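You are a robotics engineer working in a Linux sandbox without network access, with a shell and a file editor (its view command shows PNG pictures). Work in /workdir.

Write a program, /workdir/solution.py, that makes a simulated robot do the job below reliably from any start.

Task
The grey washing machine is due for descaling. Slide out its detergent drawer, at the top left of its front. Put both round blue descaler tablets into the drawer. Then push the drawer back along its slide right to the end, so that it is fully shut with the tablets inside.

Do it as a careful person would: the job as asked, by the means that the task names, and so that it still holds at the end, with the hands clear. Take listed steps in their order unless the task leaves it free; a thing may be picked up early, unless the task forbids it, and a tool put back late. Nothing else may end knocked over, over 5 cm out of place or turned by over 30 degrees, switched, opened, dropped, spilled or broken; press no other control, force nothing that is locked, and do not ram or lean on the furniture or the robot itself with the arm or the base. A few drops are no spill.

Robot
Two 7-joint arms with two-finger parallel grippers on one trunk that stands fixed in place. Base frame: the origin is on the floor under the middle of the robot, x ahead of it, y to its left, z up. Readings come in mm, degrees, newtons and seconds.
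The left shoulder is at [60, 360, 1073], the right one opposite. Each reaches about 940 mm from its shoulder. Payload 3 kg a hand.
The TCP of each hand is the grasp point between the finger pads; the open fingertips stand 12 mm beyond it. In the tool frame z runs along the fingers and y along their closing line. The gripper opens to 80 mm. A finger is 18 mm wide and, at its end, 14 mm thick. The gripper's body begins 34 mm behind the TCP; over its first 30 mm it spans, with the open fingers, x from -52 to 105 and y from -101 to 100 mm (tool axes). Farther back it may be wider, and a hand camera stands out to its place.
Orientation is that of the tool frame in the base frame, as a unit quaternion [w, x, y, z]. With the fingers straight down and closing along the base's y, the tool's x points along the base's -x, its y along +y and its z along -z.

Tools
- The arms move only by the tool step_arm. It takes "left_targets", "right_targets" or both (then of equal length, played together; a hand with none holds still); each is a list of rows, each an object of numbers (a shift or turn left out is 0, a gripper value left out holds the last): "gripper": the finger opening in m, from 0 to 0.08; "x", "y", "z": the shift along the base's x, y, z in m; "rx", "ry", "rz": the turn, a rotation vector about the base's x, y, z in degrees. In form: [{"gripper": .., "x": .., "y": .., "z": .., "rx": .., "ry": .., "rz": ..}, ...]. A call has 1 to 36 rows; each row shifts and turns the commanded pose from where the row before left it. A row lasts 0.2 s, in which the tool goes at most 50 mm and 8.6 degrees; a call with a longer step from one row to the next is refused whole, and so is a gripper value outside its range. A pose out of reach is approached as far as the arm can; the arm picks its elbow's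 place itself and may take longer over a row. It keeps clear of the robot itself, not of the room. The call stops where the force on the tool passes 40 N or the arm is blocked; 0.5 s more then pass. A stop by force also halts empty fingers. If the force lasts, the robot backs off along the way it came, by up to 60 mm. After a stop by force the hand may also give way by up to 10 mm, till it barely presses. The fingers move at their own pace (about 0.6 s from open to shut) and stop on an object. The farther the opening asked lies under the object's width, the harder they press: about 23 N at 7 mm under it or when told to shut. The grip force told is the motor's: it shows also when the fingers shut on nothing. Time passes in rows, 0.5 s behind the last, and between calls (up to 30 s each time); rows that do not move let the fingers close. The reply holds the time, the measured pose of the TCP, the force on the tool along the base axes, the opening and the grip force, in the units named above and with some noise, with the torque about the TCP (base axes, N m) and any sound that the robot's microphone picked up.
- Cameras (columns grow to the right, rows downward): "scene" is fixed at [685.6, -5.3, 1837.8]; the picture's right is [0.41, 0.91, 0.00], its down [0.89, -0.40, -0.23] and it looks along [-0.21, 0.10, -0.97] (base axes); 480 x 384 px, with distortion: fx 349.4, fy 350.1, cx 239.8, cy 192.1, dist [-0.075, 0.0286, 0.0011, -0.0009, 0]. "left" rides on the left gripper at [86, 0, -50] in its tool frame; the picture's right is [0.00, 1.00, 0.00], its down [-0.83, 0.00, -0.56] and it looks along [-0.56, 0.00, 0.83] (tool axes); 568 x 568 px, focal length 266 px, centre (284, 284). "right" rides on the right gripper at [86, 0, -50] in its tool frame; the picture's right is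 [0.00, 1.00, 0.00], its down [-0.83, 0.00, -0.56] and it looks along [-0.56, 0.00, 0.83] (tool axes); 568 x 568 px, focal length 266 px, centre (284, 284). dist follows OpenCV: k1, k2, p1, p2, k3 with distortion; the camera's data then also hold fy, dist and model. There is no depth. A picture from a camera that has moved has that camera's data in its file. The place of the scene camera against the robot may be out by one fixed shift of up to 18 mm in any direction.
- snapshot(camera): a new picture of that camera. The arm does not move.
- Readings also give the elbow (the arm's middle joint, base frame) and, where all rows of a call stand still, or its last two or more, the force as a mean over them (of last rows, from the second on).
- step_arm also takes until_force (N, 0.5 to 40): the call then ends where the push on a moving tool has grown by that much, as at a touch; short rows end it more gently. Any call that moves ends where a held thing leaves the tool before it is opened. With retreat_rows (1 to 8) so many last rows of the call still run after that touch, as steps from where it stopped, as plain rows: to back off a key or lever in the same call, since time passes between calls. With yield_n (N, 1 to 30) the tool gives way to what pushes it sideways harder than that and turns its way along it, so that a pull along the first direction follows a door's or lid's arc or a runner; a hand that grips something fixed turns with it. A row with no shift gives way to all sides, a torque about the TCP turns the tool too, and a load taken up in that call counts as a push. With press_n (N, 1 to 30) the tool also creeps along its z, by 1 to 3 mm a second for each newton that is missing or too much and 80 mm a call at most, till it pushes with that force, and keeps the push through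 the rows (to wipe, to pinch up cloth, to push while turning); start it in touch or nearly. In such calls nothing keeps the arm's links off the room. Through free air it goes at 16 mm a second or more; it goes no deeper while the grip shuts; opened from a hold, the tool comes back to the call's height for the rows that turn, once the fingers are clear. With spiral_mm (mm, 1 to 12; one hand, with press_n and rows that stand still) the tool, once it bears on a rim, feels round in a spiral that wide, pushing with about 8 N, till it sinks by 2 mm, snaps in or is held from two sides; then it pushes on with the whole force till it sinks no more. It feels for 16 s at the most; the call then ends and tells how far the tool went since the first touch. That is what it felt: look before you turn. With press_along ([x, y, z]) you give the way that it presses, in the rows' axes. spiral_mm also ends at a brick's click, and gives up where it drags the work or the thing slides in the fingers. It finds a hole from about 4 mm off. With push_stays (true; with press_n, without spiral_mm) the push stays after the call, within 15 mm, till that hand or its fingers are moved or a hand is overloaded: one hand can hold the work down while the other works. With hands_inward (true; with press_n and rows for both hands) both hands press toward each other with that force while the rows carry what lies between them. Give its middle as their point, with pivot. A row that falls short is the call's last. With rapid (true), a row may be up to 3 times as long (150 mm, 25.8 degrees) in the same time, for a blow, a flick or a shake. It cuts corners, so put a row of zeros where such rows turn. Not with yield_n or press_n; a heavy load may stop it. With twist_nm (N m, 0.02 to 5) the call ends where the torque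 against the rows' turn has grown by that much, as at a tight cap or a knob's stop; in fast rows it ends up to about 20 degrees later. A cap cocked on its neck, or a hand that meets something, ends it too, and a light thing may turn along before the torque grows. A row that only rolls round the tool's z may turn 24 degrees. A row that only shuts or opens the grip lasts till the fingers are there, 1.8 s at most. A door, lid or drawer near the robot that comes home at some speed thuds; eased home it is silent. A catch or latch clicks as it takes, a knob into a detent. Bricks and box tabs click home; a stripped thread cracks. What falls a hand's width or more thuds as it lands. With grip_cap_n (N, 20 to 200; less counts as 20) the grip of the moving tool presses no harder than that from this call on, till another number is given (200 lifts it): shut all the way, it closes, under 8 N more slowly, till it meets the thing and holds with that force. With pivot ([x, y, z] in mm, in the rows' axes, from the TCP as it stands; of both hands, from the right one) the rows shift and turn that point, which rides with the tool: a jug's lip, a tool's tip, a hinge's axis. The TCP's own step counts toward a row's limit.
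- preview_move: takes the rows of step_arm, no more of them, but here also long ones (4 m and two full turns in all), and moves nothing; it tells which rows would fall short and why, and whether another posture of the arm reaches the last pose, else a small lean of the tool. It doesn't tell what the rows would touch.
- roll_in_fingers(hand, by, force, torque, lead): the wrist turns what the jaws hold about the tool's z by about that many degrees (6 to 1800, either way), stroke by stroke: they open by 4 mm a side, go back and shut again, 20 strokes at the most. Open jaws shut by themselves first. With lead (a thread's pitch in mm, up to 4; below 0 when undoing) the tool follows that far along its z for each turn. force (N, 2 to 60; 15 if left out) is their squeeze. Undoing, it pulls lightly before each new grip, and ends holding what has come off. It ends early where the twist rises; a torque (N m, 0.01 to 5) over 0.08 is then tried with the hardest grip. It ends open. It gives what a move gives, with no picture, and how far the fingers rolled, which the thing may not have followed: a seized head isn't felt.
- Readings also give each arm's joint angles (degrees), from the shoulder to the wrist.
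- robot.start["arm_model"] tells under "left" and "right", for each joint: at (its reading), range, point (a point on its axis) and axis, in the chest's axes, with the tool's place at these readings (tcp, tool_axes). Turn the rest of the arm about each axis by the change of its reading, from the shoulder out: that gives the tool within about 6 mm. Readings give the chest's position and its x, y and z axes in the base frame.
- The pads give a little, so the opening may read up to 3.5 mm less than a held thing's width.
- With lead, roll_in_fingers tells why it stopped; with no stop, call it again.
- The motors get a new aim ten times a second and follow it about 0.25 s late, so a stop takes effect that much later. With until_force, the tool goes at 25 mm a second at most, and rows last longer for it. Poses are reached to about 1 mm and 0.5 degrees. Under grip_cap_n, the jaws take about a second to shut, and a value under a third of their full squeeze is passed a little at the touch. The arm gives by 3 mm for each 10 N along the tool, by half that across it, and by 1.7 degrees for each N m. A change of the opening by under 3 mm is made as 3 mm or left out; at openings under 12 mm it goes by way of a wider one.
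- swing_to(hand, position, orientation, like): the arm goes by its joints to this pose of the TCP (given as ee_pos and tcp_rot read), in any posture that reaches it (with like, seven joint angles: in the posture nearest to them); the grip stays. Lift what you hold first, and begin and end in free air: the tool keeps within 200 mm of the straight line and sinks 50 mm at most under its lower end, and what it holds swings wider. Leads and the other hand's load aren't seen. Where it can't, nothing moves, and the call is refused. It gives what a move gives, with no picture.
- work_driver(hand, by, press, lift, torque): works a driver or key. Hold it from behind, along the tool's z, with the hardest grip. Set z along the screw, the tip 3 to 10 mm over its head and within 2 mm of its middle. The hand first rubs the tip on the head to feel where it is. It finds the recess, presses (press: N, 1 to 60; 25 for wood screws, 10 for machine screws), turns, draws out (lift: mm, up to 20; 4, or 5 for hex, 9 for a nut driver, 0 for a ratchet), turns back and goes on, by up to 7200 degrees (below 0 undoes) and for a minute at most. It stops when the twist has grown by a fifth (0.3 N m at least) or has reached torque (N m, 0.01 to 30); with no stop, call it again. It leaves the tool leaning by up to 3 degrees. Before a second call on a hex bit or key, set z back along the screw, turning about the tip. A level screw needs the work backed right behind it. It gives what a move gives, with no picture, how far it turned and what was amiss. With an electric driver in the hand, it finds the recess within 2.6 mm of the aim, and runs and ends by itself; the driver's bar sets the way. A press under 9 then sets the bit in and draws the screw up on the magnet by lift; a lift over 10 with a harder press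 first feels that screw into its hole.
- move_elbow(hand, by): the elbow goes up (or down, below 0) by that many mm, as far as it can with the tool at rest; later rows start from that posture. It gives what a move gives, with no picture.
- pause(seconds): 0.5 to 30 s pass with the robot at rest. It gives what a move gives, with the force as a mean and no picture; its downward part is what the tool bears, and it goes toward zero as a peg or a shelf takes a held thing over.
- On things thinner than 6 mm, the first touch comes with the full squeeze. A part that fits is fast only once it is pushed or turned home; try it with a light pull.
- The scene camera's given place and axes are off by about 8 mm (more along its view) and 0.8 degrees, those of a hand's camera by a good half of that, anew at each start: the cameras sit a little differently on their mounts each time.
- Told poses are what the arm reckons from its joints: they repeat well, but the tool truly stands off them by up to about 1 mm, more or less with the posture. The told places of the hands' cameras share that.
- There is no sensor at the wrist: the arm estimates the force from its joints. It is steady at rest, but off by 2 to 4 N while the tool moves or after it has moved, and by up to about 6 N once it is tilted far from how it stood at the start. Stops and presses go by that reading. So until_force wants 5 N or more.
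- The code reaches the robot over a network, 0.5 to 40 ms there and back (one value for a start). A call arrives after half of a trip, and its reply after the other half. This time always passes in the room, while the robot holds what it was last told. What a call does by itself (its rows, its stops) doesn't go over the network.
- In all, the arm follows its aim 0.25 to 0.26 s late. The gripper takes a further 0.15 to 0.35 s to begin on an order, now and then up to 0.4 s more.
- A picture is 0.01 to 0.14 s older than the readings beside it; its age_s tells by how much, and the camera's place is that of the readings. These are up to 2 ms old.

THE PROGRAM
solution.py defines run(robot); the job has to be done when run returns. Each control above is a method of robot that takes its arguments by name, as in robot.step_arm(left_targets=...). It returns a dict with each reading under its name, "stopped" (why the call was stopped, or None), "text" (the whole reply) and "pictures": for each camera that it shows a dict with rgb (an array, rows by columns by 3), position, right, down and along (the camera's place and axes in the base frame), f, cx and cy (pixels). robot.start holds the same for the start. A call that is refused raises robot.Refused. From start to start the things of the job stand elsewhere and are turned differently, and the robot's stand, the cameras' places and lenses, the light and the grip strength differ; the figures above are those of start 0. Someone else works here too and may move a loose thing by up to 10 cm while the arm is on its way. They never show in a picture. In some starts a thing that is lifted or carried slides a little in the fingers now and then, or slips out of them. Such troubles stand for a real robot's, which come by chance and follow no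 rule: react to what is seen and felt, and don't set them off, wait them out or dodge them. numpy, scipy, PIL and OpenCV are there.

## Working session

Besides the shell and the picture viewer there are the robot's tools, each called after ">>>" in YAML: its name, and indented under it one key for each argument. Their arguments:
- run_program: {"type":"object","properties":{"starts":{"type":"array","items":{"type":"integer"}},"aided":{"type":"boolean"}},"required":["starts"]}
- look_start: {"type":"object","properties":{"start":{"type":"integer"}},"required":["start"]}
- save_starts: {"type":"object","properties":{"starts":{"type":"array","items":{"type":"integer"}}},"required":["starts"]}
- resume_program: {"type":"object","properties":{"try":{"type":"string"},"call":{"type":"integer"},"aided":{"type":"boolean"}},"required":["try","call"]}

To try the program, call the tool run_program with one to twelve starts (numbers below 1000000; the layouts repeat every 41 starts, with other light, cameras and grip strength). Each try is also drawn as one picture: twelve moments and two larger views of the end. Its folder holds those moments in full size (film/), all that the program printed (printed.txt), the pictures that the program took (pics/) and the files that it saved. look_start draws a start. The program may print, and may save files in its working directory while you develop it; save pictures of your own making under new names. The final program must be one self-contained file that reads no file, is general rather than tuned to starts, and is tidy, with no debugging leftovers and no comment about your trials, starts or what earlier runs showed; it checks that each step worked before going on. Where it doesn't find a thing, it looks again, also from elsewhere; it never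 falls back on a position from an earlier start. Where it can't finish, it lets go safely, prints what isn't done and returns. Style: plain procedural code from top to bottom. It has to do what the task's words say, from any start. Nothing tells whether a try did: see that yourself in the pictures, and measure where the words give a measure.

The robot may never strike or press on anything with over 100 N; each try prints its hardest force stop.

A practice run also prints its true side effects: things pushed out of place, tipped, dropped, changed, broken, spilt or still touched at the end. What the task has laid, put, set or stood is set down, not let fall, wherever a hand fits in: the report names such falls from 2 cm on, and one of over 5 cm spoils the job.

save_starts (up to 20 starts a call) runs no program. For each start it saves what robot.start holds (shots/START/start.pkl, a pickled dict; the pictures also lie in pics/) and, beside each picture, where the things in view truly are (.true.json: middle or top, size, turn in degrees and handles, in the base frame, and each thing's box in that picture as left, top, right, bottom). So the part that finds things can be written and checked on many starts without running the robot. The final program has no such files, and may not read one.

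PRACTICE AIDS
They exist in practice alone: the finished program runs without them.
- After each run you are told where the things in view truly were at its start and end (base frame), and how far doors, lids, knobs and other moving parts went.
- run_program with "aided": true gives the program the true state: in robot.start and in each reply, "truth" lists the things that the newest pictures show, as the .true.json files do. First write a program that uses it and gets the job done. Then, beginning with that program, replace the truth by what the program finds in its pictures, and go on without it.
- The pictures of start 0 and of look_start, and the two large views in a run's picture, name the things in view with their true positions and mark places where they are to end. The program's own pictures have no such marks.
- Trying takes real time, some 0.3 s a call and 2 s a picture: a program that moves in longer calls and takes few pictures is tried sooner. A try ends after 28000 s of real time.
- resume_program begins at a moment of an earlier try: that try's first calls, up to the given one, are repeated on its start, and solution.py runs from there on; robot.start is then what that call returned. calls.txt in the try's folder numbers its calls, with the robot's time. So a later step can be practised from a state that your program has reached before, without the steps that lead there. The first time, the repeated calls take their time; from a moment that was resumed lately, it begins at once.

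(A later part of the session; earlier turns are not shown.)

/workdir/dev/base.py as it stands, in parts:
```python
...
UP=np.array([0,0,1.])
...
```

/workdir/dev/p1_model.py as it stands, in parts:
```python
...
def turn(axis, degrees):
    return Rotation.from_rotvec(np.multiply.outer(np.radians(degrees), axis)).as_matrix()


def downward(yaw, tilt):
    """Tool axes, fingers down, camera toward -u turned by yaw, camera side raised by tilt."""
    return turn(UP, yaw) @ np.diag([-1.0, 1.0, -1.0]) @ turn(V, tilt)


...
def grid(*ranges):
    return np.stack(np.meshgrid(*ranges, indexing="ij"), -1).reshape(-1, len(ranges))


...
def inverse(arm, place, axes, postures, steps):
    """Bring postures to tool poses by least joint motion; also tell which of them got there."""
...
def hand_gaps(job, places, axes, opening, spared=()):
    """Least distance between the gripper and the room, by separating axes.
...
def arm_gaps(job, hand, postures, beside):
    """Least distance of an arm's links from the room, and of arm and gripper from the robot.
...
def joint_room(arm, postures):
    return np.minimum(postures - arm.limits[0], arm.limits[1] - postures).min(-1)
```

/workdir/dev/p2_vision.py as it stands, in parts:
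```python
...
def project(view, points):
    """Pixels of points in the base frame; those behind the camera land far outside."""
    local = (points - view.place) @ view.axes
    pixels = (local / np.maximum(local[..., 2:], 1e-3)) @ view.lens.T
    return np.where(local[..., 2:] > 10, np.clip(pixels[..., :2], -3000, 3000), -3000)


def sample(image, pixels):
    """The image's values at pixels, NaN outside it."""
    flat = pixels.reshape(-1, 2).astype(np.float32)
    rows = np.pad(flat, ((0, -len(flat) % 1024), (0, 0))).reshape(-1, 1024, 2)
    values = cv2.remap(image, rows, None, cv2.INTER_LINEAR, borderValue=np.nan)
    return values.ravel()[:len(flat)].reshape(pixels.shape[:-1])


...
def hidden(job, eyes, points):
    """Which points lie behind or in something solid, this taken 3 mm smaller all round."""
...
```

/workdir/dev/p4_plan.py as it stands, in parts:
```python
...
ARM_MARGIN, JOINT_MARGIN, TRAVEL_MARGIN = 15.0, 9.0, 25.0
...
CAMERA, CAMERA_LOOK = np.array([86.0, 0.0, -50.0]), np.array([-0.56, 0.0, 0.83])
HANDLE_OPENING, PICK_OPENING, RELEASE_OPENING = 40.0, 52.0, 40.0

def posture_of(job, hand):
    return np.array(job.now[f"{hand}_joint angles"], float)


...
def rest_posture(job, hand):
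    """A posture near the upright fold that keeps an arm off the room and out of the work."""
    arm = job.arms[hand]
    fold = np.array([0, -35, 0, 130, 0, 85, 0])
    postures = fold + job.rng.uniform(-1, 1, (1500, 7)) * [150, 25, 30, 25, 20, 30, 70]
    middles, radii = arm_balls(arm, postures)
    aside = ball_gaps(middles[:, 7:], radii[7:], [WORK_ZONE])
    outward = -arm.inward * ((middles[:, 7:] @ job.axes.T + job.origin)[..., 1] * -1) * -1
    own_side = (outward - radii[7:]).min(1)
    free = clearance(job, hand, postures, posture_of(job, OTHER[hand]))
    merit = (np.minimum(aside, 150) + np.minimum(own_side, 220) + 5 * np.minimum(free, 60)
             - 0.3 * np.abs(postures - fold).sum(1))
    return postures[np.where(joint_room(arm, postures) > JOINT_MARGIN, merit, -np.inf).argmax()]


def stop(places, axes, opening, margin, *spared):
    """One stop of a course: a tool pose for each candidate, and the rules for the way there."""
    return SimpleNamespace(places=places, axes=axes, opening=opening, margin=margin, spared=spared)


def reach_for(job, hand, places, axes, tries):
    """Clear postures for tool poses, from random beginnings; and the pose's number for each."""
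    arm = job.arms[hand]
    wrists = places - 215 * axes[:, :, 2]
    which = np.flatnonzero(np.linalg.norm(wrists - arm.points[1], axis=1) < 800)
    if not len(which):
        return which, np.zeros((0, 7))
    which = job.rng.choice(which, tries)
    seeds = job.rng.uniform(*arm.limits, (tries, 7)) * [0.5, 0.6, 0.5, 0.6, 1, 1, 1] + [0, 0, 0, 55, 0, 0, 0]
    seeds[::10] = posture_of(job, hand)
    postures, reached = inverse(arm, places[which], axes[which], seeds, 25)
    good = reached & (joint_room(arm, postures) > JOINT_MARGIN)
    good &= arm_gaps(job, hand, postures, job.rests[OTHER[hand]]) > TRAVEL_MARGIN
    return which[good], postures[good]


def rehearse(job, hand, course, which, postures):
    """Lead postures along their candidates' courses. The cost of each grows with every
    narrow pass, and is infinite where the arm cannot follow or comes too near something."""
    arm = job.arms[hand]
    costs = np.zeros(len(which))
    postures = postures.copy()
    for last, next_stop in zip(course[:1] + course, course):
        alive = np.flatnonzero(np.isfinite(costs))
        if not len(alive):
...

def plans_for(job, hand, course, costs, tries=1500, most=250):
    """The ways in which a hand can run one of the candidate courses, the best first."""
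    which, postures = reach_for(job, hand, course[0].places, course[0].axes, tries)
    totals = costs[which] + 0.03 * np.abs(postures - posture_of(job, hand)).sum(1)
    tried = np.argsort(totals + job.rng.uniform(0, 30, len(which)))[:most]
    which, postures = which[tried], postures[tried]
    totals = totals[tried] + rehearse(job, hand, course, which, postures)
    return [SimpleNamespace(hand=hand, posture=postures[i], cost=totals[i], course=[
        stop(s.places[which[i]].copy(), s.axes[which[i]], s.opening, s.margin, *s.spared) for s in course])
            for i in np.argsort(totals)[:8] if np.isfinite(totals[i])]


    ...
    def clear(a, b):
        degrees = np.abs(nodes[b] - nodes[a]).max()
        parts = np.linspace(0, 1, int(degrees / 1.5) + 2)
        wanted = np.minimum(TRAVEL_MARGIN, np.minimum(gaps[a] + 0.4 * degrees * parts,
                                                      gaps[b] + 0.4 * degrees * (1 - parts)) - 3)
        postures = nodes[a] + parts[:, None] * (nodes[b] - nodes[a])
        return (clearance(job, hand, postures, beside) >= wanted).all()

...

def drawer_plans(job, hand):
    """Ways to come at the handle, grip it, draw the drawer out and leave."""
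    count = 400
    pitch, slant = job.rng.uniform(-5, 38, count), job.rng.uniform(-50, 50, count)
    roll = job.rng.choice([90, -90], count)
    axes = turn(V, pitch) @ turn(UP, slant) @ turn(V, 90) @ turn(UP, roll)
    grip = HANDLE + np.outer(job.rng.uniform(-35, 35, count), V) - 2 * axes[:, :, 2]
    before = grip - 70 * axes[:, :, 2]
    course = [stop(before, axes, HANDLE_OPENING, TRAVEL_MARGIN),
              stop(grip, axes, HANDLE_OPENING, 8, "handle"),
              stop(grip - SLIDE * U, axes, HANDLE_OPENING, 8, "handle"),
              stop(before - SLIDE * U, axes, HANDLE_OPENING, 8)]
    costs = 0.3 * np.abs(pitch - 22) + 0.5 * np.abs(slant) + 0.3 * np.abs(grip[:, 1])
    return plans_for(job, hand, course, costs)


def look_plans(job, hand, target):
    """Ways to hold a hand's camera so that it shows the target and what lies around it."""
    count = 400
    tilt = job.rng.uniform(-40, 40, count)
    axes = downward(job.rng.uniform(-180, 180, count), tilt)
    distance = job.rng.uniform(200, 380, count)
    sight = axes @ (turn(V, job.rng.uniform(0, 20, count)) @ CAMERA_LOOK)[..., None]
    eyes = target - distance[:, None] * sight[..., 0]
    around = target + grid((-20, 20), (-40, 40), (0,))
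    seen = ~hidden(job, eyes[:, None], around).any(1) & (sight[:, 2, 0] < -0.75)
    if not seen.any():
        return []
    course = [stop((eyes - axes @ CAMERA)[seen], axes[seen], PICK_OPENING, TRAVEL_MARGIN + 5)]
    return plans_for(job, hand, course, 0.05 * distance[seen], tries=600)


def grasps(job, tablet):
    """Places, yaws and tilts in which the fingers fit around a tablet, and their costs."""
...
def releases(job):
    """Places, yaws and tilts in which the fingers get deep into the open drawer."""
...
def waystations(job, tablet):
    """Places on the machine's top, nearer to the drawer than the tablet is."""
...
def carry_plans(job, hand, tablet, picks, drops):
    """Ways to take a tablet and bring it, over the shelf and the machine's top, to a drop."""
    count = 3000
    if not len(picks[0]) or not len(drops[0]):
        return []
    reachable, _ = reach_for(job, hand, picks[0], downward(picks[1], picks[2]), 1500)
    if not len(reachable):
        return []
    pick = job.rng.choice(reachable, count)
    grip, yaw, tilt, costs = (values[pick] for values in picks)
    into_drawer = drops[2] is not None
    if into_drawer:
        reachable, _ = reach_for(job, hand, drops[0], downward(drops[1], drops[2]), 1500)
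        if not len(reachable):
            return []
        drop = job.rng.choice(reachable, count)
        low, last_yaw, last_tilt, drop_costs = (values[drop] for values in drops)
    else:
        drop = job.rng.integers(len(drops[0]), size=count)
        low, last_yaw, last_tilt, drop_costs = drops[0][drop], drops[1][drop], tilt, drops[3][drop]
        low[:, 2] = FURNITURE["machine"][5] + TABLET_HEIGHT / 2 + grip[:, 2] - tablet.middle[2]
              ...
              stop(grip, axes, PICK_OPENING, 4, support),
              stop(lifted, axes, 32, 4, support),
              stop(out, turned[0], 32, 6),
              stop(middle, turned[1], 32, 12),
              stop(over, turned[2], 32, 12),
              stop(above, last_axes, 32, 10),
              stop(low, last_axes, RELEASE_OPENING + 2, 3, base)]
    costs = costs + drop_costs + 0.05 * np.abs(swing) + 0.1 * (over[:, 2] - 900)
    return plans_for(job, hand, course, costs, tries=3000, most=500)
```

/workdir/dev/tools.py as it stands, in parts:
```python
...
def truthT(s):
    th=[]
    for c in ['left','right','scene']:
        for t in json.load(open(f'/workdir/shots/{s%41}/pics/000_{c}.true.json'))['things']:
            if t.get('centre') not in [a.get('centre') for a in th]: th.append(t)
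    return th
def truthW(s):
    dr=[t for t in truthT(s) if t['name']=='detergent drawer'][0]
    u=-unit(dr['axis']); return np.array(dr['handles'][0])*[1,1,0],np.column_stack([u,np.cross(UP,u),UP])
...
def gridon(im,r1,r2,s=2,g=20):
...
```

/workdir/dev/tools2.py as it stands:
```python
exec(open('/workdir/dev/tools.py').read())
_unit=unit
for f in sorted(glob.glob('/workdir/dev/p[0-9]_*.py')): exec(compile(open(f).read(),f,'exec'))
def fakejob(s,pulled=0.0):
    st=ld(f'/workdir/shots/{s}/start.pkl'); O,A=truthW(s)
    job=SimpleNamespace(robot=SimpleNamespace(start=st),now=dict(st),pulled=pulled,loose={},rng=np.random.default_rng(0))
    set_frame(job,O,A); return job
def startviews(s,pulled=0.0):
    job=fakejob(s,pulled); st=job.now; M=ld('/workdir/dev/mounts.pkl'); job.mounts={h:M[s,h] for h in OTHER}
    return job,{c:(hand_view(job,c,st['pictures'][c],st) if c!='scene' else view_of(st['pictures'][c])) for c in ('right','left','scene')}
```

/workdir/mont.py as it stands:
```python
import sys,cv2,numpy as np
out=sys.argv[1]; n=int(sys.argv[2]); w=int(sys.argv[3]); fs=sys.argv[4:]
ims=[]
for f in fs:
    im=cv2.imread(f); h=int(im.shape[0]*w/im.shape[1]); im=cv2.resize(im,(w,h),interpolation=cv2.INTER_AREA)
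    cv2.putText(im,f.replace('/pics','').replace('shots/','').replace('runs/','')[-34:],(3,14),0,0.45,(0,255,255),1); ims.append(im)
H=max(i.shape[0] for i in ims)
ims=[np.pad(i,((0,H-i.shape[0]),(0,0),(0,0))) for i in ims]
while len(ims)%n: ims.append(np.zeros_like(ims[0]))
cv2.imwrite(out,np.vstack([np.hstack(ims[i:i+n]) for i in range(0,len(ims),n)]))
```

View /workdir/v/a.png

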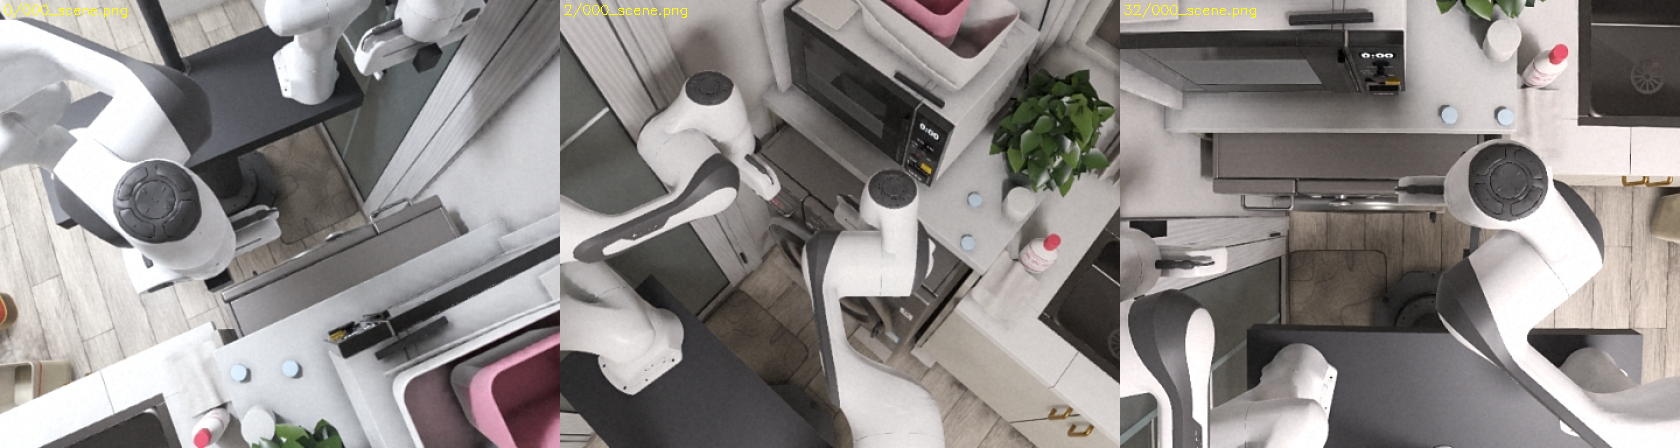

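```bash
cd /workdir; python - <<'E'
s=open('dev/p4_plan.py').read()
a=s.index("def drawer_plans"); b=s.index("def look_plans")
s=s[:a]+'''def drawer_plans(job, hand, pull):
    """Ways to come at the handle, grip it, draw the drawer out by pull and leave.

    Where room is short, the grip rolls upward round the bar on the way.
    """
    count = 1500
    pitch, slant = job.rng.uniform(0, 42, count), job.rng.uniform(-45, 50, count)
    rise = job.rng.uniform(-25, 35, count).clip(0)
    axes = turn(V, pitch) @ turn(UP, slant) @ turn(V, 90) @ turn(UP, job.rng.choice([90, -90], count))
    last_axes = turn(V, rise) @ axes
    bar = HANDLE + np.outer(job.rng.uniform(-40, 40, count), V)
    grip, drawn = bar - 3 * axes[:, :, 2], bar - pull * U - 3 * last_axes[:, :, 2]
    back = job.rng.uniform(30, 90, count).clip(0, 70)
    opened = SimpleNamespace(pulled=pull, loose={})
    gaps = np.minimum(hand_gaps(job, grip, axes, HANDLE_OPENING, ["handle"]),
                      hand_gaps(opened, drawn, last_axes, HANDLE_OPENING, ["handle"]))
    course = [stop(grip - 70 * axes[:, :, 2], axes, HANDLE_OPENING, 15),
              stop(grip, axes, HANDLE_OPENING, 6, "handle"),
              stop(drawn, last_axes, HANDLE_OPENING, 6, "handle"),
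              stop(drawn - back[:, None] * last_axes[:, :, 2], last_axes, HANDLE_OPENING, 6)]
    costs = (0.3 * np.abs(pitch - 20) + 0.4 * np.abs(slant) + 0.2 * np.abs(bar[:, 1])
             + 0.5 * rise + 0.3 * (70 - back) + 2 * (12 - gaps).clip(0))
    return plans_for(job, hand, course, np.where(gaps > 6, costs, np.inf))


'''+s[b:]
a=s.index("def reach_for"); b=s.index("def rehearse")
s=s[:a]+'''def reach_for(job, hand, places, axes, costs, tries):
    """Clear postures for tool poses, from random beginnings; and the pose's number for each."""
    arm = job.arms[hand]
    wrists = places - 215 * axes[:, :, 2]
    which = np.flatnonzero((np.linalg.norm(wrists - arm.points[1], axis=1) < 800) & np.isfinite(costs))
    if not len(which):
        return which, np.zeros((0, 7))
    which = job.rng.choice(which, tries)
    seeds = job.rng.uniform([-90, -60, -90, 60, -160, 0, -200], [90, 70, 90, 160, 160, 160, 110], (tries, 7))
    seeds[::10] = posture_of(job, hand)
    postures, reached = inverse(arm, places[which], axes[which], seeds, 25)
    good = reached & (joint_room(arm, postures) > JOINT_MARGIN)
    good &= arm_gaps(job, hand, postures, job.rests[OTHER[hand]]) > ARM_MARGIN
    return which[good], postures[good]


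'''+s[b:]
s=s.replace('''def plans_for(job, hand, course, costs, tries=1500, most=250):''','''def plans_for(job, hand, course, costs, tries=2000):''')
s=s.replace('''    which, postures = reach_for(job, hand, course[0].places, course[0].axes, tries)
    totals = costs[which] + 0.03 * np.abs(postures - posture_of(job, hand)).sum(1)
    tried = np.argsort(totals + job.rng.uniform(0, 30, len(which)))[:most]
    which, postures = which[tried], postures[tried]
    totals = totals[tried] + rehearse(job, hand, course, which, postures)
''','''    which, postures = reach_for(job, hand, course[0].places, course[0].axes, costs, tries)
    totals = (costs[which] + 0.03 * np.abs(postures - posture_of(job, hand)).sum(1)
              + rehearse(job, hand, course, which, postures))
''')
s=s.replace("reach_for(job, hand, picks[0], downward(picks[1], picks[2]), 1500)","reach_for(job, hand, picks[0], downward(picks[1], picks[2]), picks[3], 1500)")
s=s.replace("reach_for(job, hand, drops[0], downward(drops[1], drops[2]), 1500)","reach_for(job, hand, drops[0], downward(drops[1], drops[2]), drops[3], 1500)")
s=s.replace("tries=3000, most=500","tries=2000")
s=s.replace('''    outward = -arm.inward * ((middles[:, 7:] @ job.axes.T + job.origin)[..., 1] * -1) * -1
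''','''    outward = -arm.inward * (middles[:, 7:] @ job.axes.T + job.origin)[..., 1]
''')
open('dev/p4_plan.py','w').write(s)
E
cat > dev/t15.py <<'E'
exec(open('dev/tools2.py').read())
import sys
np.set_printoptions(precision=0)
def tabs(job,s): return [SimpleNamespace(middle=job.axes.T@(t['centre']-job.origin),support='shelf') for t in truthT(s) if t['name']=='descaler tablet']
for s in (map(int,sys.argv[1:]) if sys.argv[1:] else range(41)):
    job=fakejob(s); t0=time.time()
    job.rests={h:rest_posture(job,h) for h in OTHER}
    line=f'{s} L{job.arms["left"].points[1][:2]} '
    for pull in (160,145,130,115):
      for h in OTHER:
        P=drawer_plans(job,h,pull); line+=f'\n {pull} {h} '+(f'{len(P)} {P[0].cost:.0f} z{(100*P[0].course[0].axes[:,2])} {(100*P[0].course[2].axes[:,2])} {P[0].course[3].places} {P[0].posture}' if P else '-')
    print(line,round(time.time()-t0,1),flush=True)
E
time python dev/t15.py 0 32 5
```

```text
0 L[-452.  -20.] 
 160 left -
 160 right -
 145 left -
 145 right -
 130 left 8 103 z[ 64.  70. -31.] [ 61.  70. -37.] [-175.  -87.  805.] [ 22.  27.  10. 148. -99.  76.  64.]
 130 right 6 80 z[ 83.  45. -34.] [ 75.  45. -48.] [-174.  -32.  806.] [  62.   59.    4.   80. -122.   42.   61.]
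 115 left 5 90 z[ 68.  69. -22.] [ 68.  69. -22.] [-158.  -64.  792.] [ 43.  30.  -9. 148. -99.  72.  76.]
 115 right 8 47 z[ 80.  54. -25.] [ 80.  54. -25.] [-154.  -48.  790.] [  64.   56.    0.   86. -137.   45. -106.] 5.5
32 L[-402.  -70.] 
 160 left -
 160 right -
 145 left -
 145 right -
 130 left -
 130 right -
 115 left -
 115 right - 4.0
5 L[-674. -233.] 
 160 left 8 27 z[ 95. -12. -30.] [ 95. -12. -30.] [-229.   -0.  800.] [ 31.  40. -14. 119. 140.  60. -66.]
 160 right 8 22 z[ 98.   8. -20.] [ 98.   8. -20.] [-231.  -36.  792.] [ 48.  66.   8.  73. -86.  88.  49.]
 145 left 8 25 z[ 94.  -5. -35.] [ 91.  -5. -42.] [-208.    6.  807.] [ 11.  39.   7. 117. 141.  47. -76.]
 145 right 8 19 z[ 95.   7. -30.] [ 95.   7. -30.] [-211.  -14.  799.] [ 60.  66. -12.  69. -65.  74.  43.]
 130 left 8 28 z[ 96. -12. -25.] [ 96. -12. -25.] [-194.  -29.  795.] [ 16.  39.   3. 121. 142.  58. -77.]
 130 right 8 20 z[ 97.  15. -20.] [ 97.  15. -20.] [-201.  -16.  793.] [  36.   69.   25.   72. -104.   94.   48.]
 115 left 8 26 z[ 91.  -6. -42.] [ 91.  -6. -42.] [-181.    4.  809.] [ 10.  38.  10. 115. 138.  40. -74.]
 115 right 8 21 z[ 96.  21. -18.] [ 96.  21. -18.] [-185.  -20.  791.] [ 56.  65.  -5.  76. -83.  77.  51.] 8.9
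real	0m18.708s
user	0m18.262s
sys	0m0.644s
```

```bash
cd /workdir; python - <<'E'
s=open('dev/p4_plan.py').read()
a=s.index("def drawer_plans"); b=s.index("def look_plans")
s=s[:a]+'''def handle_plans(job, hand, pull):
    """Ways to come at the shut drawer's handle, grip it, draw it out by pull and leave."""
    count = 1000
    pitch, slant = job.rng.uniform(5, 36, count), job.rng.uniform(-35, 35, count)
    axes = turn(V, pitch) @ turn(UP, slant) @ turn(V, 90) @ turn(UP, job.rng.choice([90, -90], count))
    grip = HANDLE + np.outer(job.rng.uniform(-35, 35, count), V) - 2 * axes[:, :, 2]
    back = HANDLE_STANDOFF * axes[:, :, 2]
    course = [stop(grip - back, axes, HANDLE_OPENING, 15),
              stop(grip, axes, HANDLE_OPENING, 7, "handle"),
              stop(grip - pull * U, axes, HANDLE_OPENING, 7, "handle"),
              stop(grip - pull * U - back, axes, HANDLE_OPENING, 7)]
    costs = 0.3 * np.abs(pitch - 20) + 0.5 * np.abs(slant) + 0.2 * np.abs(grip[:, 1])
    return plans_for(job, hand, course, costs)


def nudge_plans(job, hand, goal):
    """Ways to slide the partly open drawer on, with the fingertips against its front plate."""
    count = 600
    yaw, tilt = job.rng.uniform(-20, 20, count), job.rng.uniform(-20, 20, count)
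    axes = downward(yaw + job.rng.choice([0, 180], count), tilt)
    outer, inner, _, _, _, top = DRAWER["drawer front"]
    face, side = (inner, 1) if goal > job.pulled else (outer, -1)
    tips = np.outer(job.rng.uniform(-30, 30, count), V) + face * U + (top - 3) * UP
    first, last = tips + (20 * side - job.pulled) * U, tips + (12 * side - goal) * U
    off = last + 10 * side * U
    course = [stop(first + 55 * UP, axes, 0, 15), stop(first, axes, 0, 3),
              stop(last, axes, 0, 3, "drawer front"), stop(off, axes, 0, 3, "drawer front"),
              stop(off + 55 * UP, axes, 0, 3, "drawer front")]
    return plans_for(job, hand, course, 0.5 * np.abs(yaw) + 0.3 * np.abs(tilt))


'''+s[b:]
s=s.replace("HANDLE_OPENING, PICK","HANDLE_STANDOFF = 55.0\nHANDLE_OPENING, PICK",1)
open('dev/p4_plan.py','w').write(s)
E
cat > dev/t15.py <<'E'
exec(open('dev/tools2.py').read())
import sys
np.set_printoptions(precision=0)
def tabs(job,s): return [SimpleNamespace(middle=job.axes.T@(t['centre']-job.origin),support='shelf') for t in truthT(s) if t['name']=='descaler tablet']
for s in (map(int,sys.argv[1:]) if sys.argv[1:] else range(41)):
    job=fakejob(s); t0=time.time()
    job.rests={h:rest_posture(job,h) for h in OTHER}
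    line=f'{s} L{job.arms["left"].points[1][:2]} '
    for pull in (160,90,70,55):
      for h in OTHER:
        P=handle_plans(job,h,pull); line+=f'\n {pull} {h} '+(f'{len(P)} {P[0].cost:.0f} z{(100*P[0].course[0].axes[:,2])} {P[0].course[3].places} {P[0].posture}' if P else '-')
    for a,b in ((70,156),(55,156),(156,65),(156,50)):
      job.pulled=a
      for h in OTHER:
        P=nudge_plans(job,h,b); line+=f'\n nudge {a} {b} {h} '+(f'{len(P)} {P[0].cost:.0f} z{(100*P[0].course[0].axes[:,2])} {P[0].course[1].places} {P[0].posture}' if P else '-')
    print(line,round(time.time()-t0,1),flush=True)
E
time python dev/t15.py 0 32
```

```text
0 L[-452.  -20.] 
 160 left -
 160 right -
 90 left 7 79 z[ 80.  54. -26.] [-136.  -53.  793.] [ -95.  -45.  131.  151. -109.   45.   94.]
 90 right 8 41 z[ 87.  40. -27.] [-140.  -33.  794.] [  64.   63.    3.   75. -121.   48.   58.]
 70 left 8 73 z[ 85.  47. -26.] [-118.  -30.  793.] [  72.   38.  -41.  155. -122.   56.  -81.]
 70 right 8 35 z[ 88.  38. -30.] [-120.  -30.  795.] [  64.   63.    3.   74. -117.   47.   56.]
 55 left 8 61 z[ 88.  42. -21.] [-105.  -16.  790.] [ -97.  -50.  133.  155. -124.   52.  -67.]
 55 right 8 35 z[ 90.  34. -25.] [-107.  -27.  793.] [  65.   65.    4.   72. -116.   52.   54.]
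 nudge 70 156 left 8 33 z[  -1.    0. -100.] [ -1.  19. 833.] [ 84.  70. -89. 139.  76.  75. -56.]
 nudge 70 156 right 8 59 z[ 33.   5. -94.] [ -1. -30. 833.] [ 67.  68. -16.  43.  -2.  58.  55.]
 nudge 55 156 left 8 82 z[   7.    1. -100.] [ 14. -29. 833.] [-91. -53.  95. 141.  71.  57. -40.]
 nudge 55 156 right -
 nudge 156 65 left 8 32 z[-27.  -0. -96.] [-141.  -24.  833.] [-74. -56.  83. 156.  57.  73. -42.]
 nudge 156 65 right 8 44 z[ 29.   8. -95.] [-141.  -27.  833.] [ 58.  49.  15.  75. -33.  50.  71.]
 nudge 156 50 left 8 56 z[-16.   1. -99.] [-141.   -7.  833.] [-74. -69.  83. 159.  68.  78. -55.]
 nudge 156 50 right 8 44 z[ 29.   6. -95.] [-141.  -26.  833.] [ 66.  49.   4.  74. -24.  49.  70.] 12.2
32 L[-402.  -70.] 
 160 left -
 160 right -
 90 left -
 90 right -
 70 left -
 70 right 5 74 z[ 75.  57. -35.] [-112.  -56.  798.] [  43.   67.   33.   78. -142.   48. -126.]
 55 left -
 55 right 8 61 z[ 78.  50. -36.] [-100.  -44.  799.] [  57.   64.   16.   72. -126.   44. -125.]
 nudge 70 156 left 8 64 z[-17.  -1. -99.] [ -1.  -2. 833.] [-98. -49.  91. 144.  55.  64. -46.]
 nudge 70 156 right -
 nudge 55 156 left 2 137 z[   7.    1. -100.] [ 14.  15. 833.] [ 84.  64. -90. 147.  78.  66. -55.]
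 nudge 55 156 right -
 nudge 156 65 left 7 67 z[-32.  -8. -94.] [-141.    7.  833.] [-88. -73.  83. 160.  62.  88. -52.]
 nudge 156 65 right -
 nudge 156 50 left 2 107 z[-21.  -5. -98.] [-141.   11.  833.] [-86. -84.  84. 163.  72.  93. -55.]
 nudge 156 50 right - 7.4
real	0m19.912s
user	0m19.358s
sys	0m0.752s
```

```bash
cd /workdir; python - <<'E'
s=open('dev/p4_plan.py').read()
s=s.replace("job.rng.uniform(5, 36, count), job.rng.uniform(-35, 35, count)","job.rng.uniform(5, 36, count), job.rng.uniform(-40, 48, count)")
s=s.replace("HANDLE_STANDOFF = 55.0","HANDLE_STANDOFF = 45.0")
open('dev/p4_plan.py','w').write(s)
E
cat > dev/t17.py <<'E'
exec(open('dev/tools2.py').read())
import sys
np.set_printoptions(precision=0)
def tabs(job,s): return [SimpleNamespace(middle=job.axes.T@(t['centre']-job.origin),support='shelf') for t in truthT(s) if t['name']=='descaler tablet']
def box(t): m=t.middle; return (m[0]-16,m[0]+16,m[1]-16,m[1]+16,m[2]-7,m[2]+7)
def yt(a): return f'y{np.degrees(np.arctan2(-a[0,1],a[1,1])):.0f} t{np.degrees(np.arcsin(a[2,0])):.0f}'
def d(P): return f'{len(P)}/{P[0].cost:.0f} {yt(P[0].course[0].axes)}>{yt(P[0].course[-1].axes)} z{P[0].course[-1].places[2]:.0f}' if P else '-'
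for s in (map(int,sys.argv[1:]) if sys.argv[1:] else range(41)):
    job=fakejob(s,160); t0=time.time()
    job.rests={h:rest_posture(job,h) for h in OTHER}
    line=f'{s} L{job.arms["left"].points[1][:2]} '
    R=releases(job); T=tabs(job,s)
    for i,t in enumerate(T):
        job.loose={'t':box(T[1-i])}; G=grasps(job,t); line+=f'\n   {t.middle[:2]} n{len(G[0])}'
        P={h:carry_plans(job,h,t,G,R) for h in OTHER}
        line+=''.join(f' | {h} {d(P[h])}' for h in P)
        if not P['left'] and not P['right']: line+=' | relay '+d(carry_plans(job,'right',t,G,waystations(job,t)))
    print(line,round(time.time()-t0,1),flush=True)
E
(python dev/t17.py 0 2 32 1 5 7 8 10 11 14 16 > /tmp/a.txt & python dev/t17.py 20 21 23 26 27 29 31 33 35 36 > /tmp/b.txt; wait); cat /tmp/a.txt /tmp/b.txt
```

```text
0 L[-452.  -20.] 
   [ 254. -412.] n4 | left 8/95 y-157 t43>y-8 t10 z766 | right -
   [ 219. -511.] n400 | left 8/64 y14 t-21>y-1 t9 z764 | right - 27.7
2 L[-452.  -20.] 
   [ 277. -427.] n0 | left - | right - | relay -
   [ 180. -478.] n900 | left 8/55 y-24 t-3>y-13 t11 z766 | right - 17.0
32 L[-402.  -70.] 
   [ 185. -414.] n513 | left 8/64 y-67 t4>y-1 t9 z764 | right -
   [ 183. -523.] n843 | left 8/67 y-11 t-15>y-8 t9 z764 | right - 22.2
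1 L[-674. -233.] 
   [ 185. -412.] n515 | left 8/77 y22 t-41>y8 t7 z766 | right 8/51 y22 t3>y9 t10 z766
   [ 247. -501.] n155 | left - | right 8/68 y-23 t-23>y-1 t9 z764 31.6
5 L[-674. -233.] 
   [ 260. -395.] n0 | left - | right - | relay -
   [ 240. -457.] n148 | left - | right 8/77 y-2 t-6>y6 t8 z764 9.5
7 L[-674. -133.] 
   [ 175. -355.] n294 | left 8/63 y10 t-38>y-8 t9 z764 | right 8/73 y40 t-15>y9 t10 z766
   [ 192. -441.] n575 | left 8/75 y-2 t-48>y-1 t9 z764 | right 8/65 y37 t6>y-8 t9 z764 30.9
8 L[-674. -433.] 
   [ 257. -354.] n0 | left - | right - | relay -
   [ 267. -417.] n1 | left - | right - | relay 8/64 y-161 t47>y180 t47 z880 11.0
10 L[-624. -383.] 
   [ 275. -401.] n0 | left - | right - | relay -
   [ 253. -472.] n105 | left 8/107 y-12 t-29>y-6 t0 z770 | right - 8.8
11 L[-675. -533.] 
   [ 171. -376.] n432 | left - | right - | relay 8/28 y35 t-16>y-9 t-16 z879
   [ 221. -535.] n375 | left - | right - | relay 8/28 y166 t31>y-156 t31 z880 30.4
14 L[-674. -333.] 
   [ 240. -380.] n47 | left 8/131 y18 t-46>y-4 t-6 z776 | right -
   [ 255. -488.] n106 | left - | right - | relay 8/18 y-24 t-21>y20 t-21 z879 15.0
16 L[-624. -383.] 
   [ 264. -411.] n0 | left - | right - | relay -
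   [ 208. -499.] n474 | left 8/74 y-18 t-19>y-6 t1 z770 | right - 8.4
20 L[-724. -484.] 
   [ 206. -385.] n221 | left - | right - | relay 8/23 y41 t-23>y12 t-23 z880
   [ 181. -533.] n889 | left - | right - | relay 8/26 y-3 t-9>y15 t-9 z878 21.1
21 L[-675. -533.] 
   [ 187. -412.] n481 | left - | right - | relay 8/33 y178 t43>y177 t43 z880
   [ 245. -450.] n101 | left - | right - | relay 8/36 y17 t-20>y14 t-20 z879 26.9
23 L[-624. -383.] 
   [ 197. -381.] n264 | left 8/76 y11 t-38>y-9 t4 z768 | right -
   [ 202. -493.] n568 | left 8/71 y4 t-28>y-9 t4 z768 | right - 21.2
26 L[-674. -232.] 
   [ 264. -351.] n0 | left - | right - | relay -
   [ 228. -531.] n299 | left - | right 8/66 y6 t-8>y6 t8 z764 10.9
27 L[-675. -533.] 
   [ 233. -447.] n179 | left - | right - | relay 8/41 y180 t42>y-158 t42 z880
   [ 242. -519.] n187 | left - | right - | relay 8/37 y140 t34>y-154 t34 z880 38.1
29 L[-774. -133.] 
   [ 192. -406.] n420 | left - | right 8/51 y40 t-11>y6 t10 z766
   [ 269. -438.] n4 | left - | right 8/129 y-166 t46>y8 t7 z766 17.8
31 L[-624. -483.] 
   [ 262. -444.] n28 | left 8/148 y6 t-31>y-161 t33 z778 | right -
   [ 201. -489.] n569 | left 8/121 y-4 t-16>y-161 t33 z778 | right - 17.3
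33 L[-674. -433.] 
   [ 236. -348.] n0 | left - | right - | relay -
   [ 225. -516.] n338 | left 1/143 y-31 t-46>y-161 t33 z778 | right - 8.2
35 L[-724. -484.] 
   [ 194. -410.] n418 | left - | right - | relay 8/27 y5 t-25>y14 t-25 z880
   [ 179. -525.] n963 | left - | right - | relay 8/27 y-180 t36>y-154 t36 z880 31.3
36 L[-624. -133.] 
   [ 197. -399.] n356 | left 8/59 y-0 t-26>y6 t8 z764 | right 8/90 y36 t-0>y-8 t10 z766
   [ 281. -416.] n0 | left - | right - | relay - 11.2
```

```bash
cd /workdir; cat > dev/t18.py <<'E'
exec(open('dev/tools2.py').read())
import sys
np.set_printoptions(precision=0)
def tabs(job,s): return [SimpleNamespace(middle=job.axes.T@(t['centre']-job.origin),support='shelf') for t in truthT(s) if t['name']=='descaler tablet']
F=dict(FURNITURE)
for s in range(41):
    job=fakejob(s,160); T=tabs(job,s)
    for i,t in enumerate(T):
        if t.middle[0]<235: continue
        m=T[1-i].middle; job.loose={}
        G=grid(np.arange(-180,180,4.),np.arange(-64,65,4.)); yaw,tilt=G.T; axes=downward(yaw,tilt)
        sine, cosine = np.sin(np.radians(tilt)), np.cos(np.radians(tilt))
        pinch = np.column_stack([-7 * sine, 0*sine, 0*sine+9])
        places = t.middle - (axes @ pinch[..., None])[..., 0]
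        places[:, 2] = 960 + 3 + 12 * cosine + 9 * np.abs(sine)
        g=hand_gaps(job,places,axes,46,['shelf'])
        out=f'{s} {t.middle[:2]} n>4 {(g>4).sum()}'
        for sel in (np.abs(yaw)<=45,(np.abs(yaw)>45)&(np.abs(yaw)<135),np.abs(yaw)>=135):
            b=np.where(sel,g,-99).argmax()
            lim={}
            for n in ('microwave','microwave controls','pot','plant pot','leaves across','leaves along','shelf'):
                FURNITURE.clear(); FURNITURE.update({'machine':F['machine'],n:F[n]}); lim[n]=hand_gaps(job,places[b:b+1],axes[b:b+1],46,['shelf'])[0]
            FURNITURE.update(F); k=sorted(lim,key=lim.get)[:2]
            out+=f' | y{yaw[b]:.0f} t{tilt[b]:.0f} {g[b]:.0f} {k[0]},{k[1]} {lim[k[1]]:.0f}'
        if (g>4).sum()<60: print(out)
E
python dev/t18.py
```

```text
0 [ 254. -412.] n>4 11 | y-44 t8 1 microwave,leaves along 5 | y-52 t0 6 microwave,microwave controls 12 | y-156 t48 9 shelf,pot 10
2 [ 277. -427.] n>4 1 | y-40 t-4 1 leaves along,microwave 2 | y-52 t-8 2 leaves along,leaves across 4 | y-164 t52 4 shelf,pot 4
5 [ 260. -395.] n>4 2 | y24 t-36 -5 microwave controls,pot -4 | y116 t0 4 pot,microwave 5 | y-156 t48 4 microwave controls,pot 5
6 [ 264. -421.] n>4 8 | y-44 t0 6 microwave,pot 8 | y-52 t-4 7 microwave,leaves along 9 | y-160 t48 7 pot,shelf 9
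8 [ 257. -354.] n>4 0 | y44 t-24 -9 microwave,microwave controls -9 | y-112 t52 2 microwave,leaves along 2 | y-136 t60 -8 microwave,shelf -6
8 [ 267. -417.] n>4 3 | y-44 t0 3 microwave,leaves along 5 | y-48 t0 6 leaves along,microwave 7 | y-160 t52 4 shelf,pot 7
10 [ 275. -401.] n>4 0 | y-44 t8 -10 microwave,leaves along -8 | y116 t4 1 microwave,leaves across 3 | y-156 t56 -6 pot,microwave controls -2
16 [ 264. -411.] n>4 0 | y-44 t4 -2 microwave,leaves along 3 | y120 t4 4 leaves along,leaves across 5 | y-156 t52 3 pot,shelf 4
25 [ 265. -392.] n>4 0 | y24 t-40 -11 shelf,microwave controls -8 | y108 t4 3 leaves across,microwave 4 | y-156 t52 1 microwave controls,pot 2
26 [ 264. -351.] n>4 0 | y44 t-40 -12 microwave,shelf -11 | y-112 t56 -3 pot,shelf -1 | y-136 t60 -10 microwave,shelf -6
29 [ 269. -438.] n>4 51 | y0 t-28 7 microwave,pot 9 | y-52 t-12 5 leaves along,microwave 7 | y-164 t48 8 pot,shelf 9
33 [ 236. -348.] n>4 0 | y44 t-36 -3 microwave,shelf -3 | y-132 t56 -1 shelf,microwave -0 | y-136 t56 -2 microwave,shelf -1
34 [ 284. -428.] n>4 0 | y-44 t-8 -1 leaves along,microwave -1 | y-48 t-8 -2 leaves along,microwave 2 | y-168 t52 3 microwave,shelf 4
36 [ 281. -416.] n>4 0 | y-44 t-4 -6 microwave,leaves along -1 | y-48 t-4 -3 leaves along,microwave -2 | y-160 t56 -5 pot,shelf -1
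39 [ 288. -400.] n>4 0 | y-44 t4 -13 microwave,leaves along -10 | y112 t8 -6 leaves across,microwave -4 | y-160 t60 -9 pot,microwave -9
40 [ 255. -423.] n>4 30 | y-44 t0 8 microwave,pot 13 | y-48 t0 10 leaves along,microwave 13 | y-160 t44 13 microwave controls,pot 14
```

```bash
cd /workdir; python - <<'E'
exec(open('dev/tools2.py').read())
seen={}
for s in range(41):
    O,A=truthW(s)
    for t in truthT(s):
        if t['name'] not in seen and 'centre' in t:
            seen[t['name']]=1; print(t['name'],(A.T@(np.array(t['centre'])-O)).round(),{k:v for k,v in t.items() if k not in('name','centre','box')})
        elif t['name'] not in seen: seen[t['name']]=1; print(t)
E
cat > dev/t19.py <<'E'
exec(open('dev/tools2.py').read())
u,v,z=np.arange(280,600,5.),np.arange(-640,-340,5.),np.arange(980,1320,5.)
X=grid(u,v,z).astype(np.float32); yes=np.zeros(len(X)); no=np.zeros(len(X))
for s in range(41):
    job,V3=startviews(s)
    for c in ('right','scene'):
        vw=V3[c]; rgb=cv2.GaussianBlur(vw.rgb.astype(np.float32),(0,0),1)+10
        rgb/=np.median(rgb[(rgb.mean(2)>120)&(vw.free>0)],axis=0)
        green=(rgb[...,1]/rgb[...,2]>1.25)&(rgb[...,1]/rgb[...,0]>1.05)
        green=cv2.morphologyEx(green.astype(np.uint8),cv2.MORPH_OPEN,np.ones((3,3),np.uint8))
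        green=cv2.morphologyEx(green,cv2.MORPH_CLOSE,np.ones((15,15),np.uint8)).astype(np.float32)
        green[vw.free==0]=np.nan
        if c=='scene': continue
        val=sample(green,project(vw,X@job.axes.T+job.origin)); ok=np.isfinite(val)&~hidden(job,job.axes.T@(vw.place-job.origin),X)
        yes+=ok&(val>0.5); no+=ok&(val<=0.5)
occ=((yes>=5)&(no<=0.12*(yes+no))).reshape(len(u),len(v),len(z))
ims=[]
for k in range(8,len(z),6):
    im=cv2.resize((occ[:,:,k:k+6].any(2)*255).astype(np.uint8),None,fx=5,fy=5,interpolation=cv2.INTER_NEAREST); im=cv2.cvtColor(im,cv2.COLOR_GRAY2BGR)
    im=gridon(im,(-640,-340),(280,600),1,40); cv2.putText(im,f'z{z[k]:.0f}',(200,300),0,0.6,(0,0,255),2); ims.append(im)
ims=ims[:10]
cv2.imwrite('v/a.png',np.vstack([np.hstack(ims[:5]),np.hstack(ims[5:10])]))
E
python dev/t19.py; python mont.py v/b.png 2 800 shots/32/pics/000_scene.png shots/39/pics/000_right.png shots/36/pics/000_right.png shots/39/pics/000_scene.png
```

```text
detergent drawer [ 92.   0. 763.] {'handles': [[512.0, 380.0, 778.0]], 'moves': 'slides', 'axis': [-1.0, 0.0, 0.0], 'now': 0.0, 'shut_open': [0.0, 164.0]}
descaler tablet [ 254. -412.  966.] {'size': [32.0, 32.0, 13.0], 'yaw': 114.0, 'tilt': 0, 'foot_top_z': [960.0, 973.0]}
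microwave time dial [ 219. -288. 1108.] {'handles': [[729.0, 92.0, 1108.0]], 'moves': 'turns', 'axis': [1.0, 0.0, 0.0], 'pivot': [741.0, 92.0, 1108.0], 'now': 0.0, 'shut_open': [0.0, 300.0]}
microwave start button [ 228. -306. 1048.] {'handles': [[737.0, 74.0, 1048.0]], 'moves': 'slides', 'axis': [1.0, 0.0, 0.0], 'now': -0.0, 'shut_open': [0.0, 3.0]}
bag clip jaw [ 266. -226. 1232.] {'handles': [[780.0, 110.0, 1233.0]], 'moves': 'turns', 'axis': [-1.0, -0.03, 0.0], 'pivot': [776.0, 211.0, 1229.0], 'now': -0.0, 'shut_open': [0.0, 120.0]}
bag clip [ 266. -225. 1225.] {'size': [120.0, 12.0, 7.0], 'yaw': -88.0, 'tilt': 0, 'foot_top_z': [1222.0, 1229.0]}
microwave stop button [ 228. -270. 1048.] {'handles': [[737.0, 110.0, 1048.0]], 'moves': 'slides', 'axis': [1.0, 0.0, 0.0], 'now': -0.0, 'shut_open': [0.0, 3.0]}
microwave door release button [ 224. -288. 1005.] {'handles': [[730.0, 92.0, 1005.0]], 'moves': 'slides', 'axis': [1.0, 0.0, 0.0], 'now': -0.0, 'shut_open': [0.0, 10.0]}
air freshener pot [ 323. -510.  990.] {'size': [64.0, 64.0, 60.0], 'yaw': -90.0, 'tilt': 0, 'foot_top_z': [960.0, 1020.0]}
microwave door [ 239.  -68. 1098.] {'handles': [[734.0, 146.0, 1100.0]], 'moves': 'turns', 'axis': [0.0, 0.0, -1.0], 'pivot': [749.0, 488.0, 960.0], 'now': 0.0, 'shut_open': [0.0, 88.0]}
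white storage tub [ 373. -162. 1289.] {'size': [285.0, 171.0, 135.0], 'yaw': -92.0, 'tilt': 0, 'foot_top_z': [1222.0, 1357.0]}
pothos plant [ 428. -492. 1116.] {'size': [221.0, 220.0, 311.0], 'yaw': -90.0, 'tilt': 0, 'foot_top_z': [960.0, 1271.0]}
washroom door [-525.  177.  998.] {'moves': 'turns', 'axis': [0.0, 0.0, 1.0], 'pivot': [737.0, 223.0, 0.0], 'now': 0.0, 'shut_open': [0.0, 88.0]}
washroom door handle [-854.  180. 1055.] {'handles': [[193.0, 702.0, 1055.0], [300.0, 810.0, 1055.0]], 'moves': 'turns', 'axis': [0.71, 0.71, 0.0], 'pivot': [187.0, 788.0, 1055.0], 'now': -0.0, 'shut_open': [0.0, 38.0]}
laundry soap bottle [ 303. -622.  916.] {'size': [72.0, 52.0, 165.0], 'yaw': -125.0, 'tilt': 0, 'foot_top_z': [834.0, 999.0]}
tub lid [ 308.   52. 1226.] {'size': [110.0, 85.0, 8.0], 'yaw': -87.0, 'tilt': 0, 'foot_top_z': [1222.0, 1230.0]}
washing machine programme dial [  18. -178.  792.] {'handles': [[526.0, 202.0, 792.0]], 'moves': 'turns', 'axis': [1.0, 0.0, 0.0], 'pivot': [546.0, 202.0, 792.0], 'now': 0.0, 'shut_open': [0.0, 250.0]}
washing machine start button [  33. -240.  742.] {'handles': [[542.0, 140.0, 742.0]], 'moves': 'slides', 'axis': [1.0, 0.0, 0.0], 'now': -0.0, 'shut_open': [0.0, 3.0]}
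pink strainer tub [ 374. -125. 1302.] {'size': [185.0, 115.0, 152.0], 'yaw': -137.0, 'tilt': 0, 'foot_top_z': [1226.0, 1378.0]}
dish rag [ 201. -602.  843.] {'corners': [[383.0, -656.0, 837.0], [474.0, -570.0, 848.0], [369.0, -476.0, 842.0], [274.0, -555.0, 838.0]], 'top_z': 859.0, 'own_corners': [[382.0, -509.0, 837.0], [274.0, -555.0, 838.0], [383.0, -656.0, 837.0], [474.0, -570.0, 838.0]], 'lies_open': 0.75}
plastic chopping board [ 332.  140. 1108.] {'size': [16.0, 270.0, 295.0], 'yaw': -135.0, 'tilt': 5, 'foot_top_z': [960.0, 1255.0]}
wad of plastic bags [ 483. -248. 1257.] {'corners': [[813.0, -503.0, 1236.0], [843.0, -443.0, 1245.0], [779.0, -434.0, 1280.0], [756.0, -518.0, 1264.0]], 'top_z': 1293.0}
microwave cord [ 612. -302. 1094.] {'corners': [[879.0, -622.0, 1148.0], [872.0, -549.0, 966.0], [820.0, -559.0, 1160.0], [784.0, -604.0, 1015.0]], 'top_z': 1340.0}
washing machine power button [  33. -110.  742.] {'handles': [[610.0, -15.0, 742.0]], 'moves': 'slides', 'axis': [0.71, -0.71, 0.0], 'now': -0.0, 'shut_open': [0.0, 3.0]}
```

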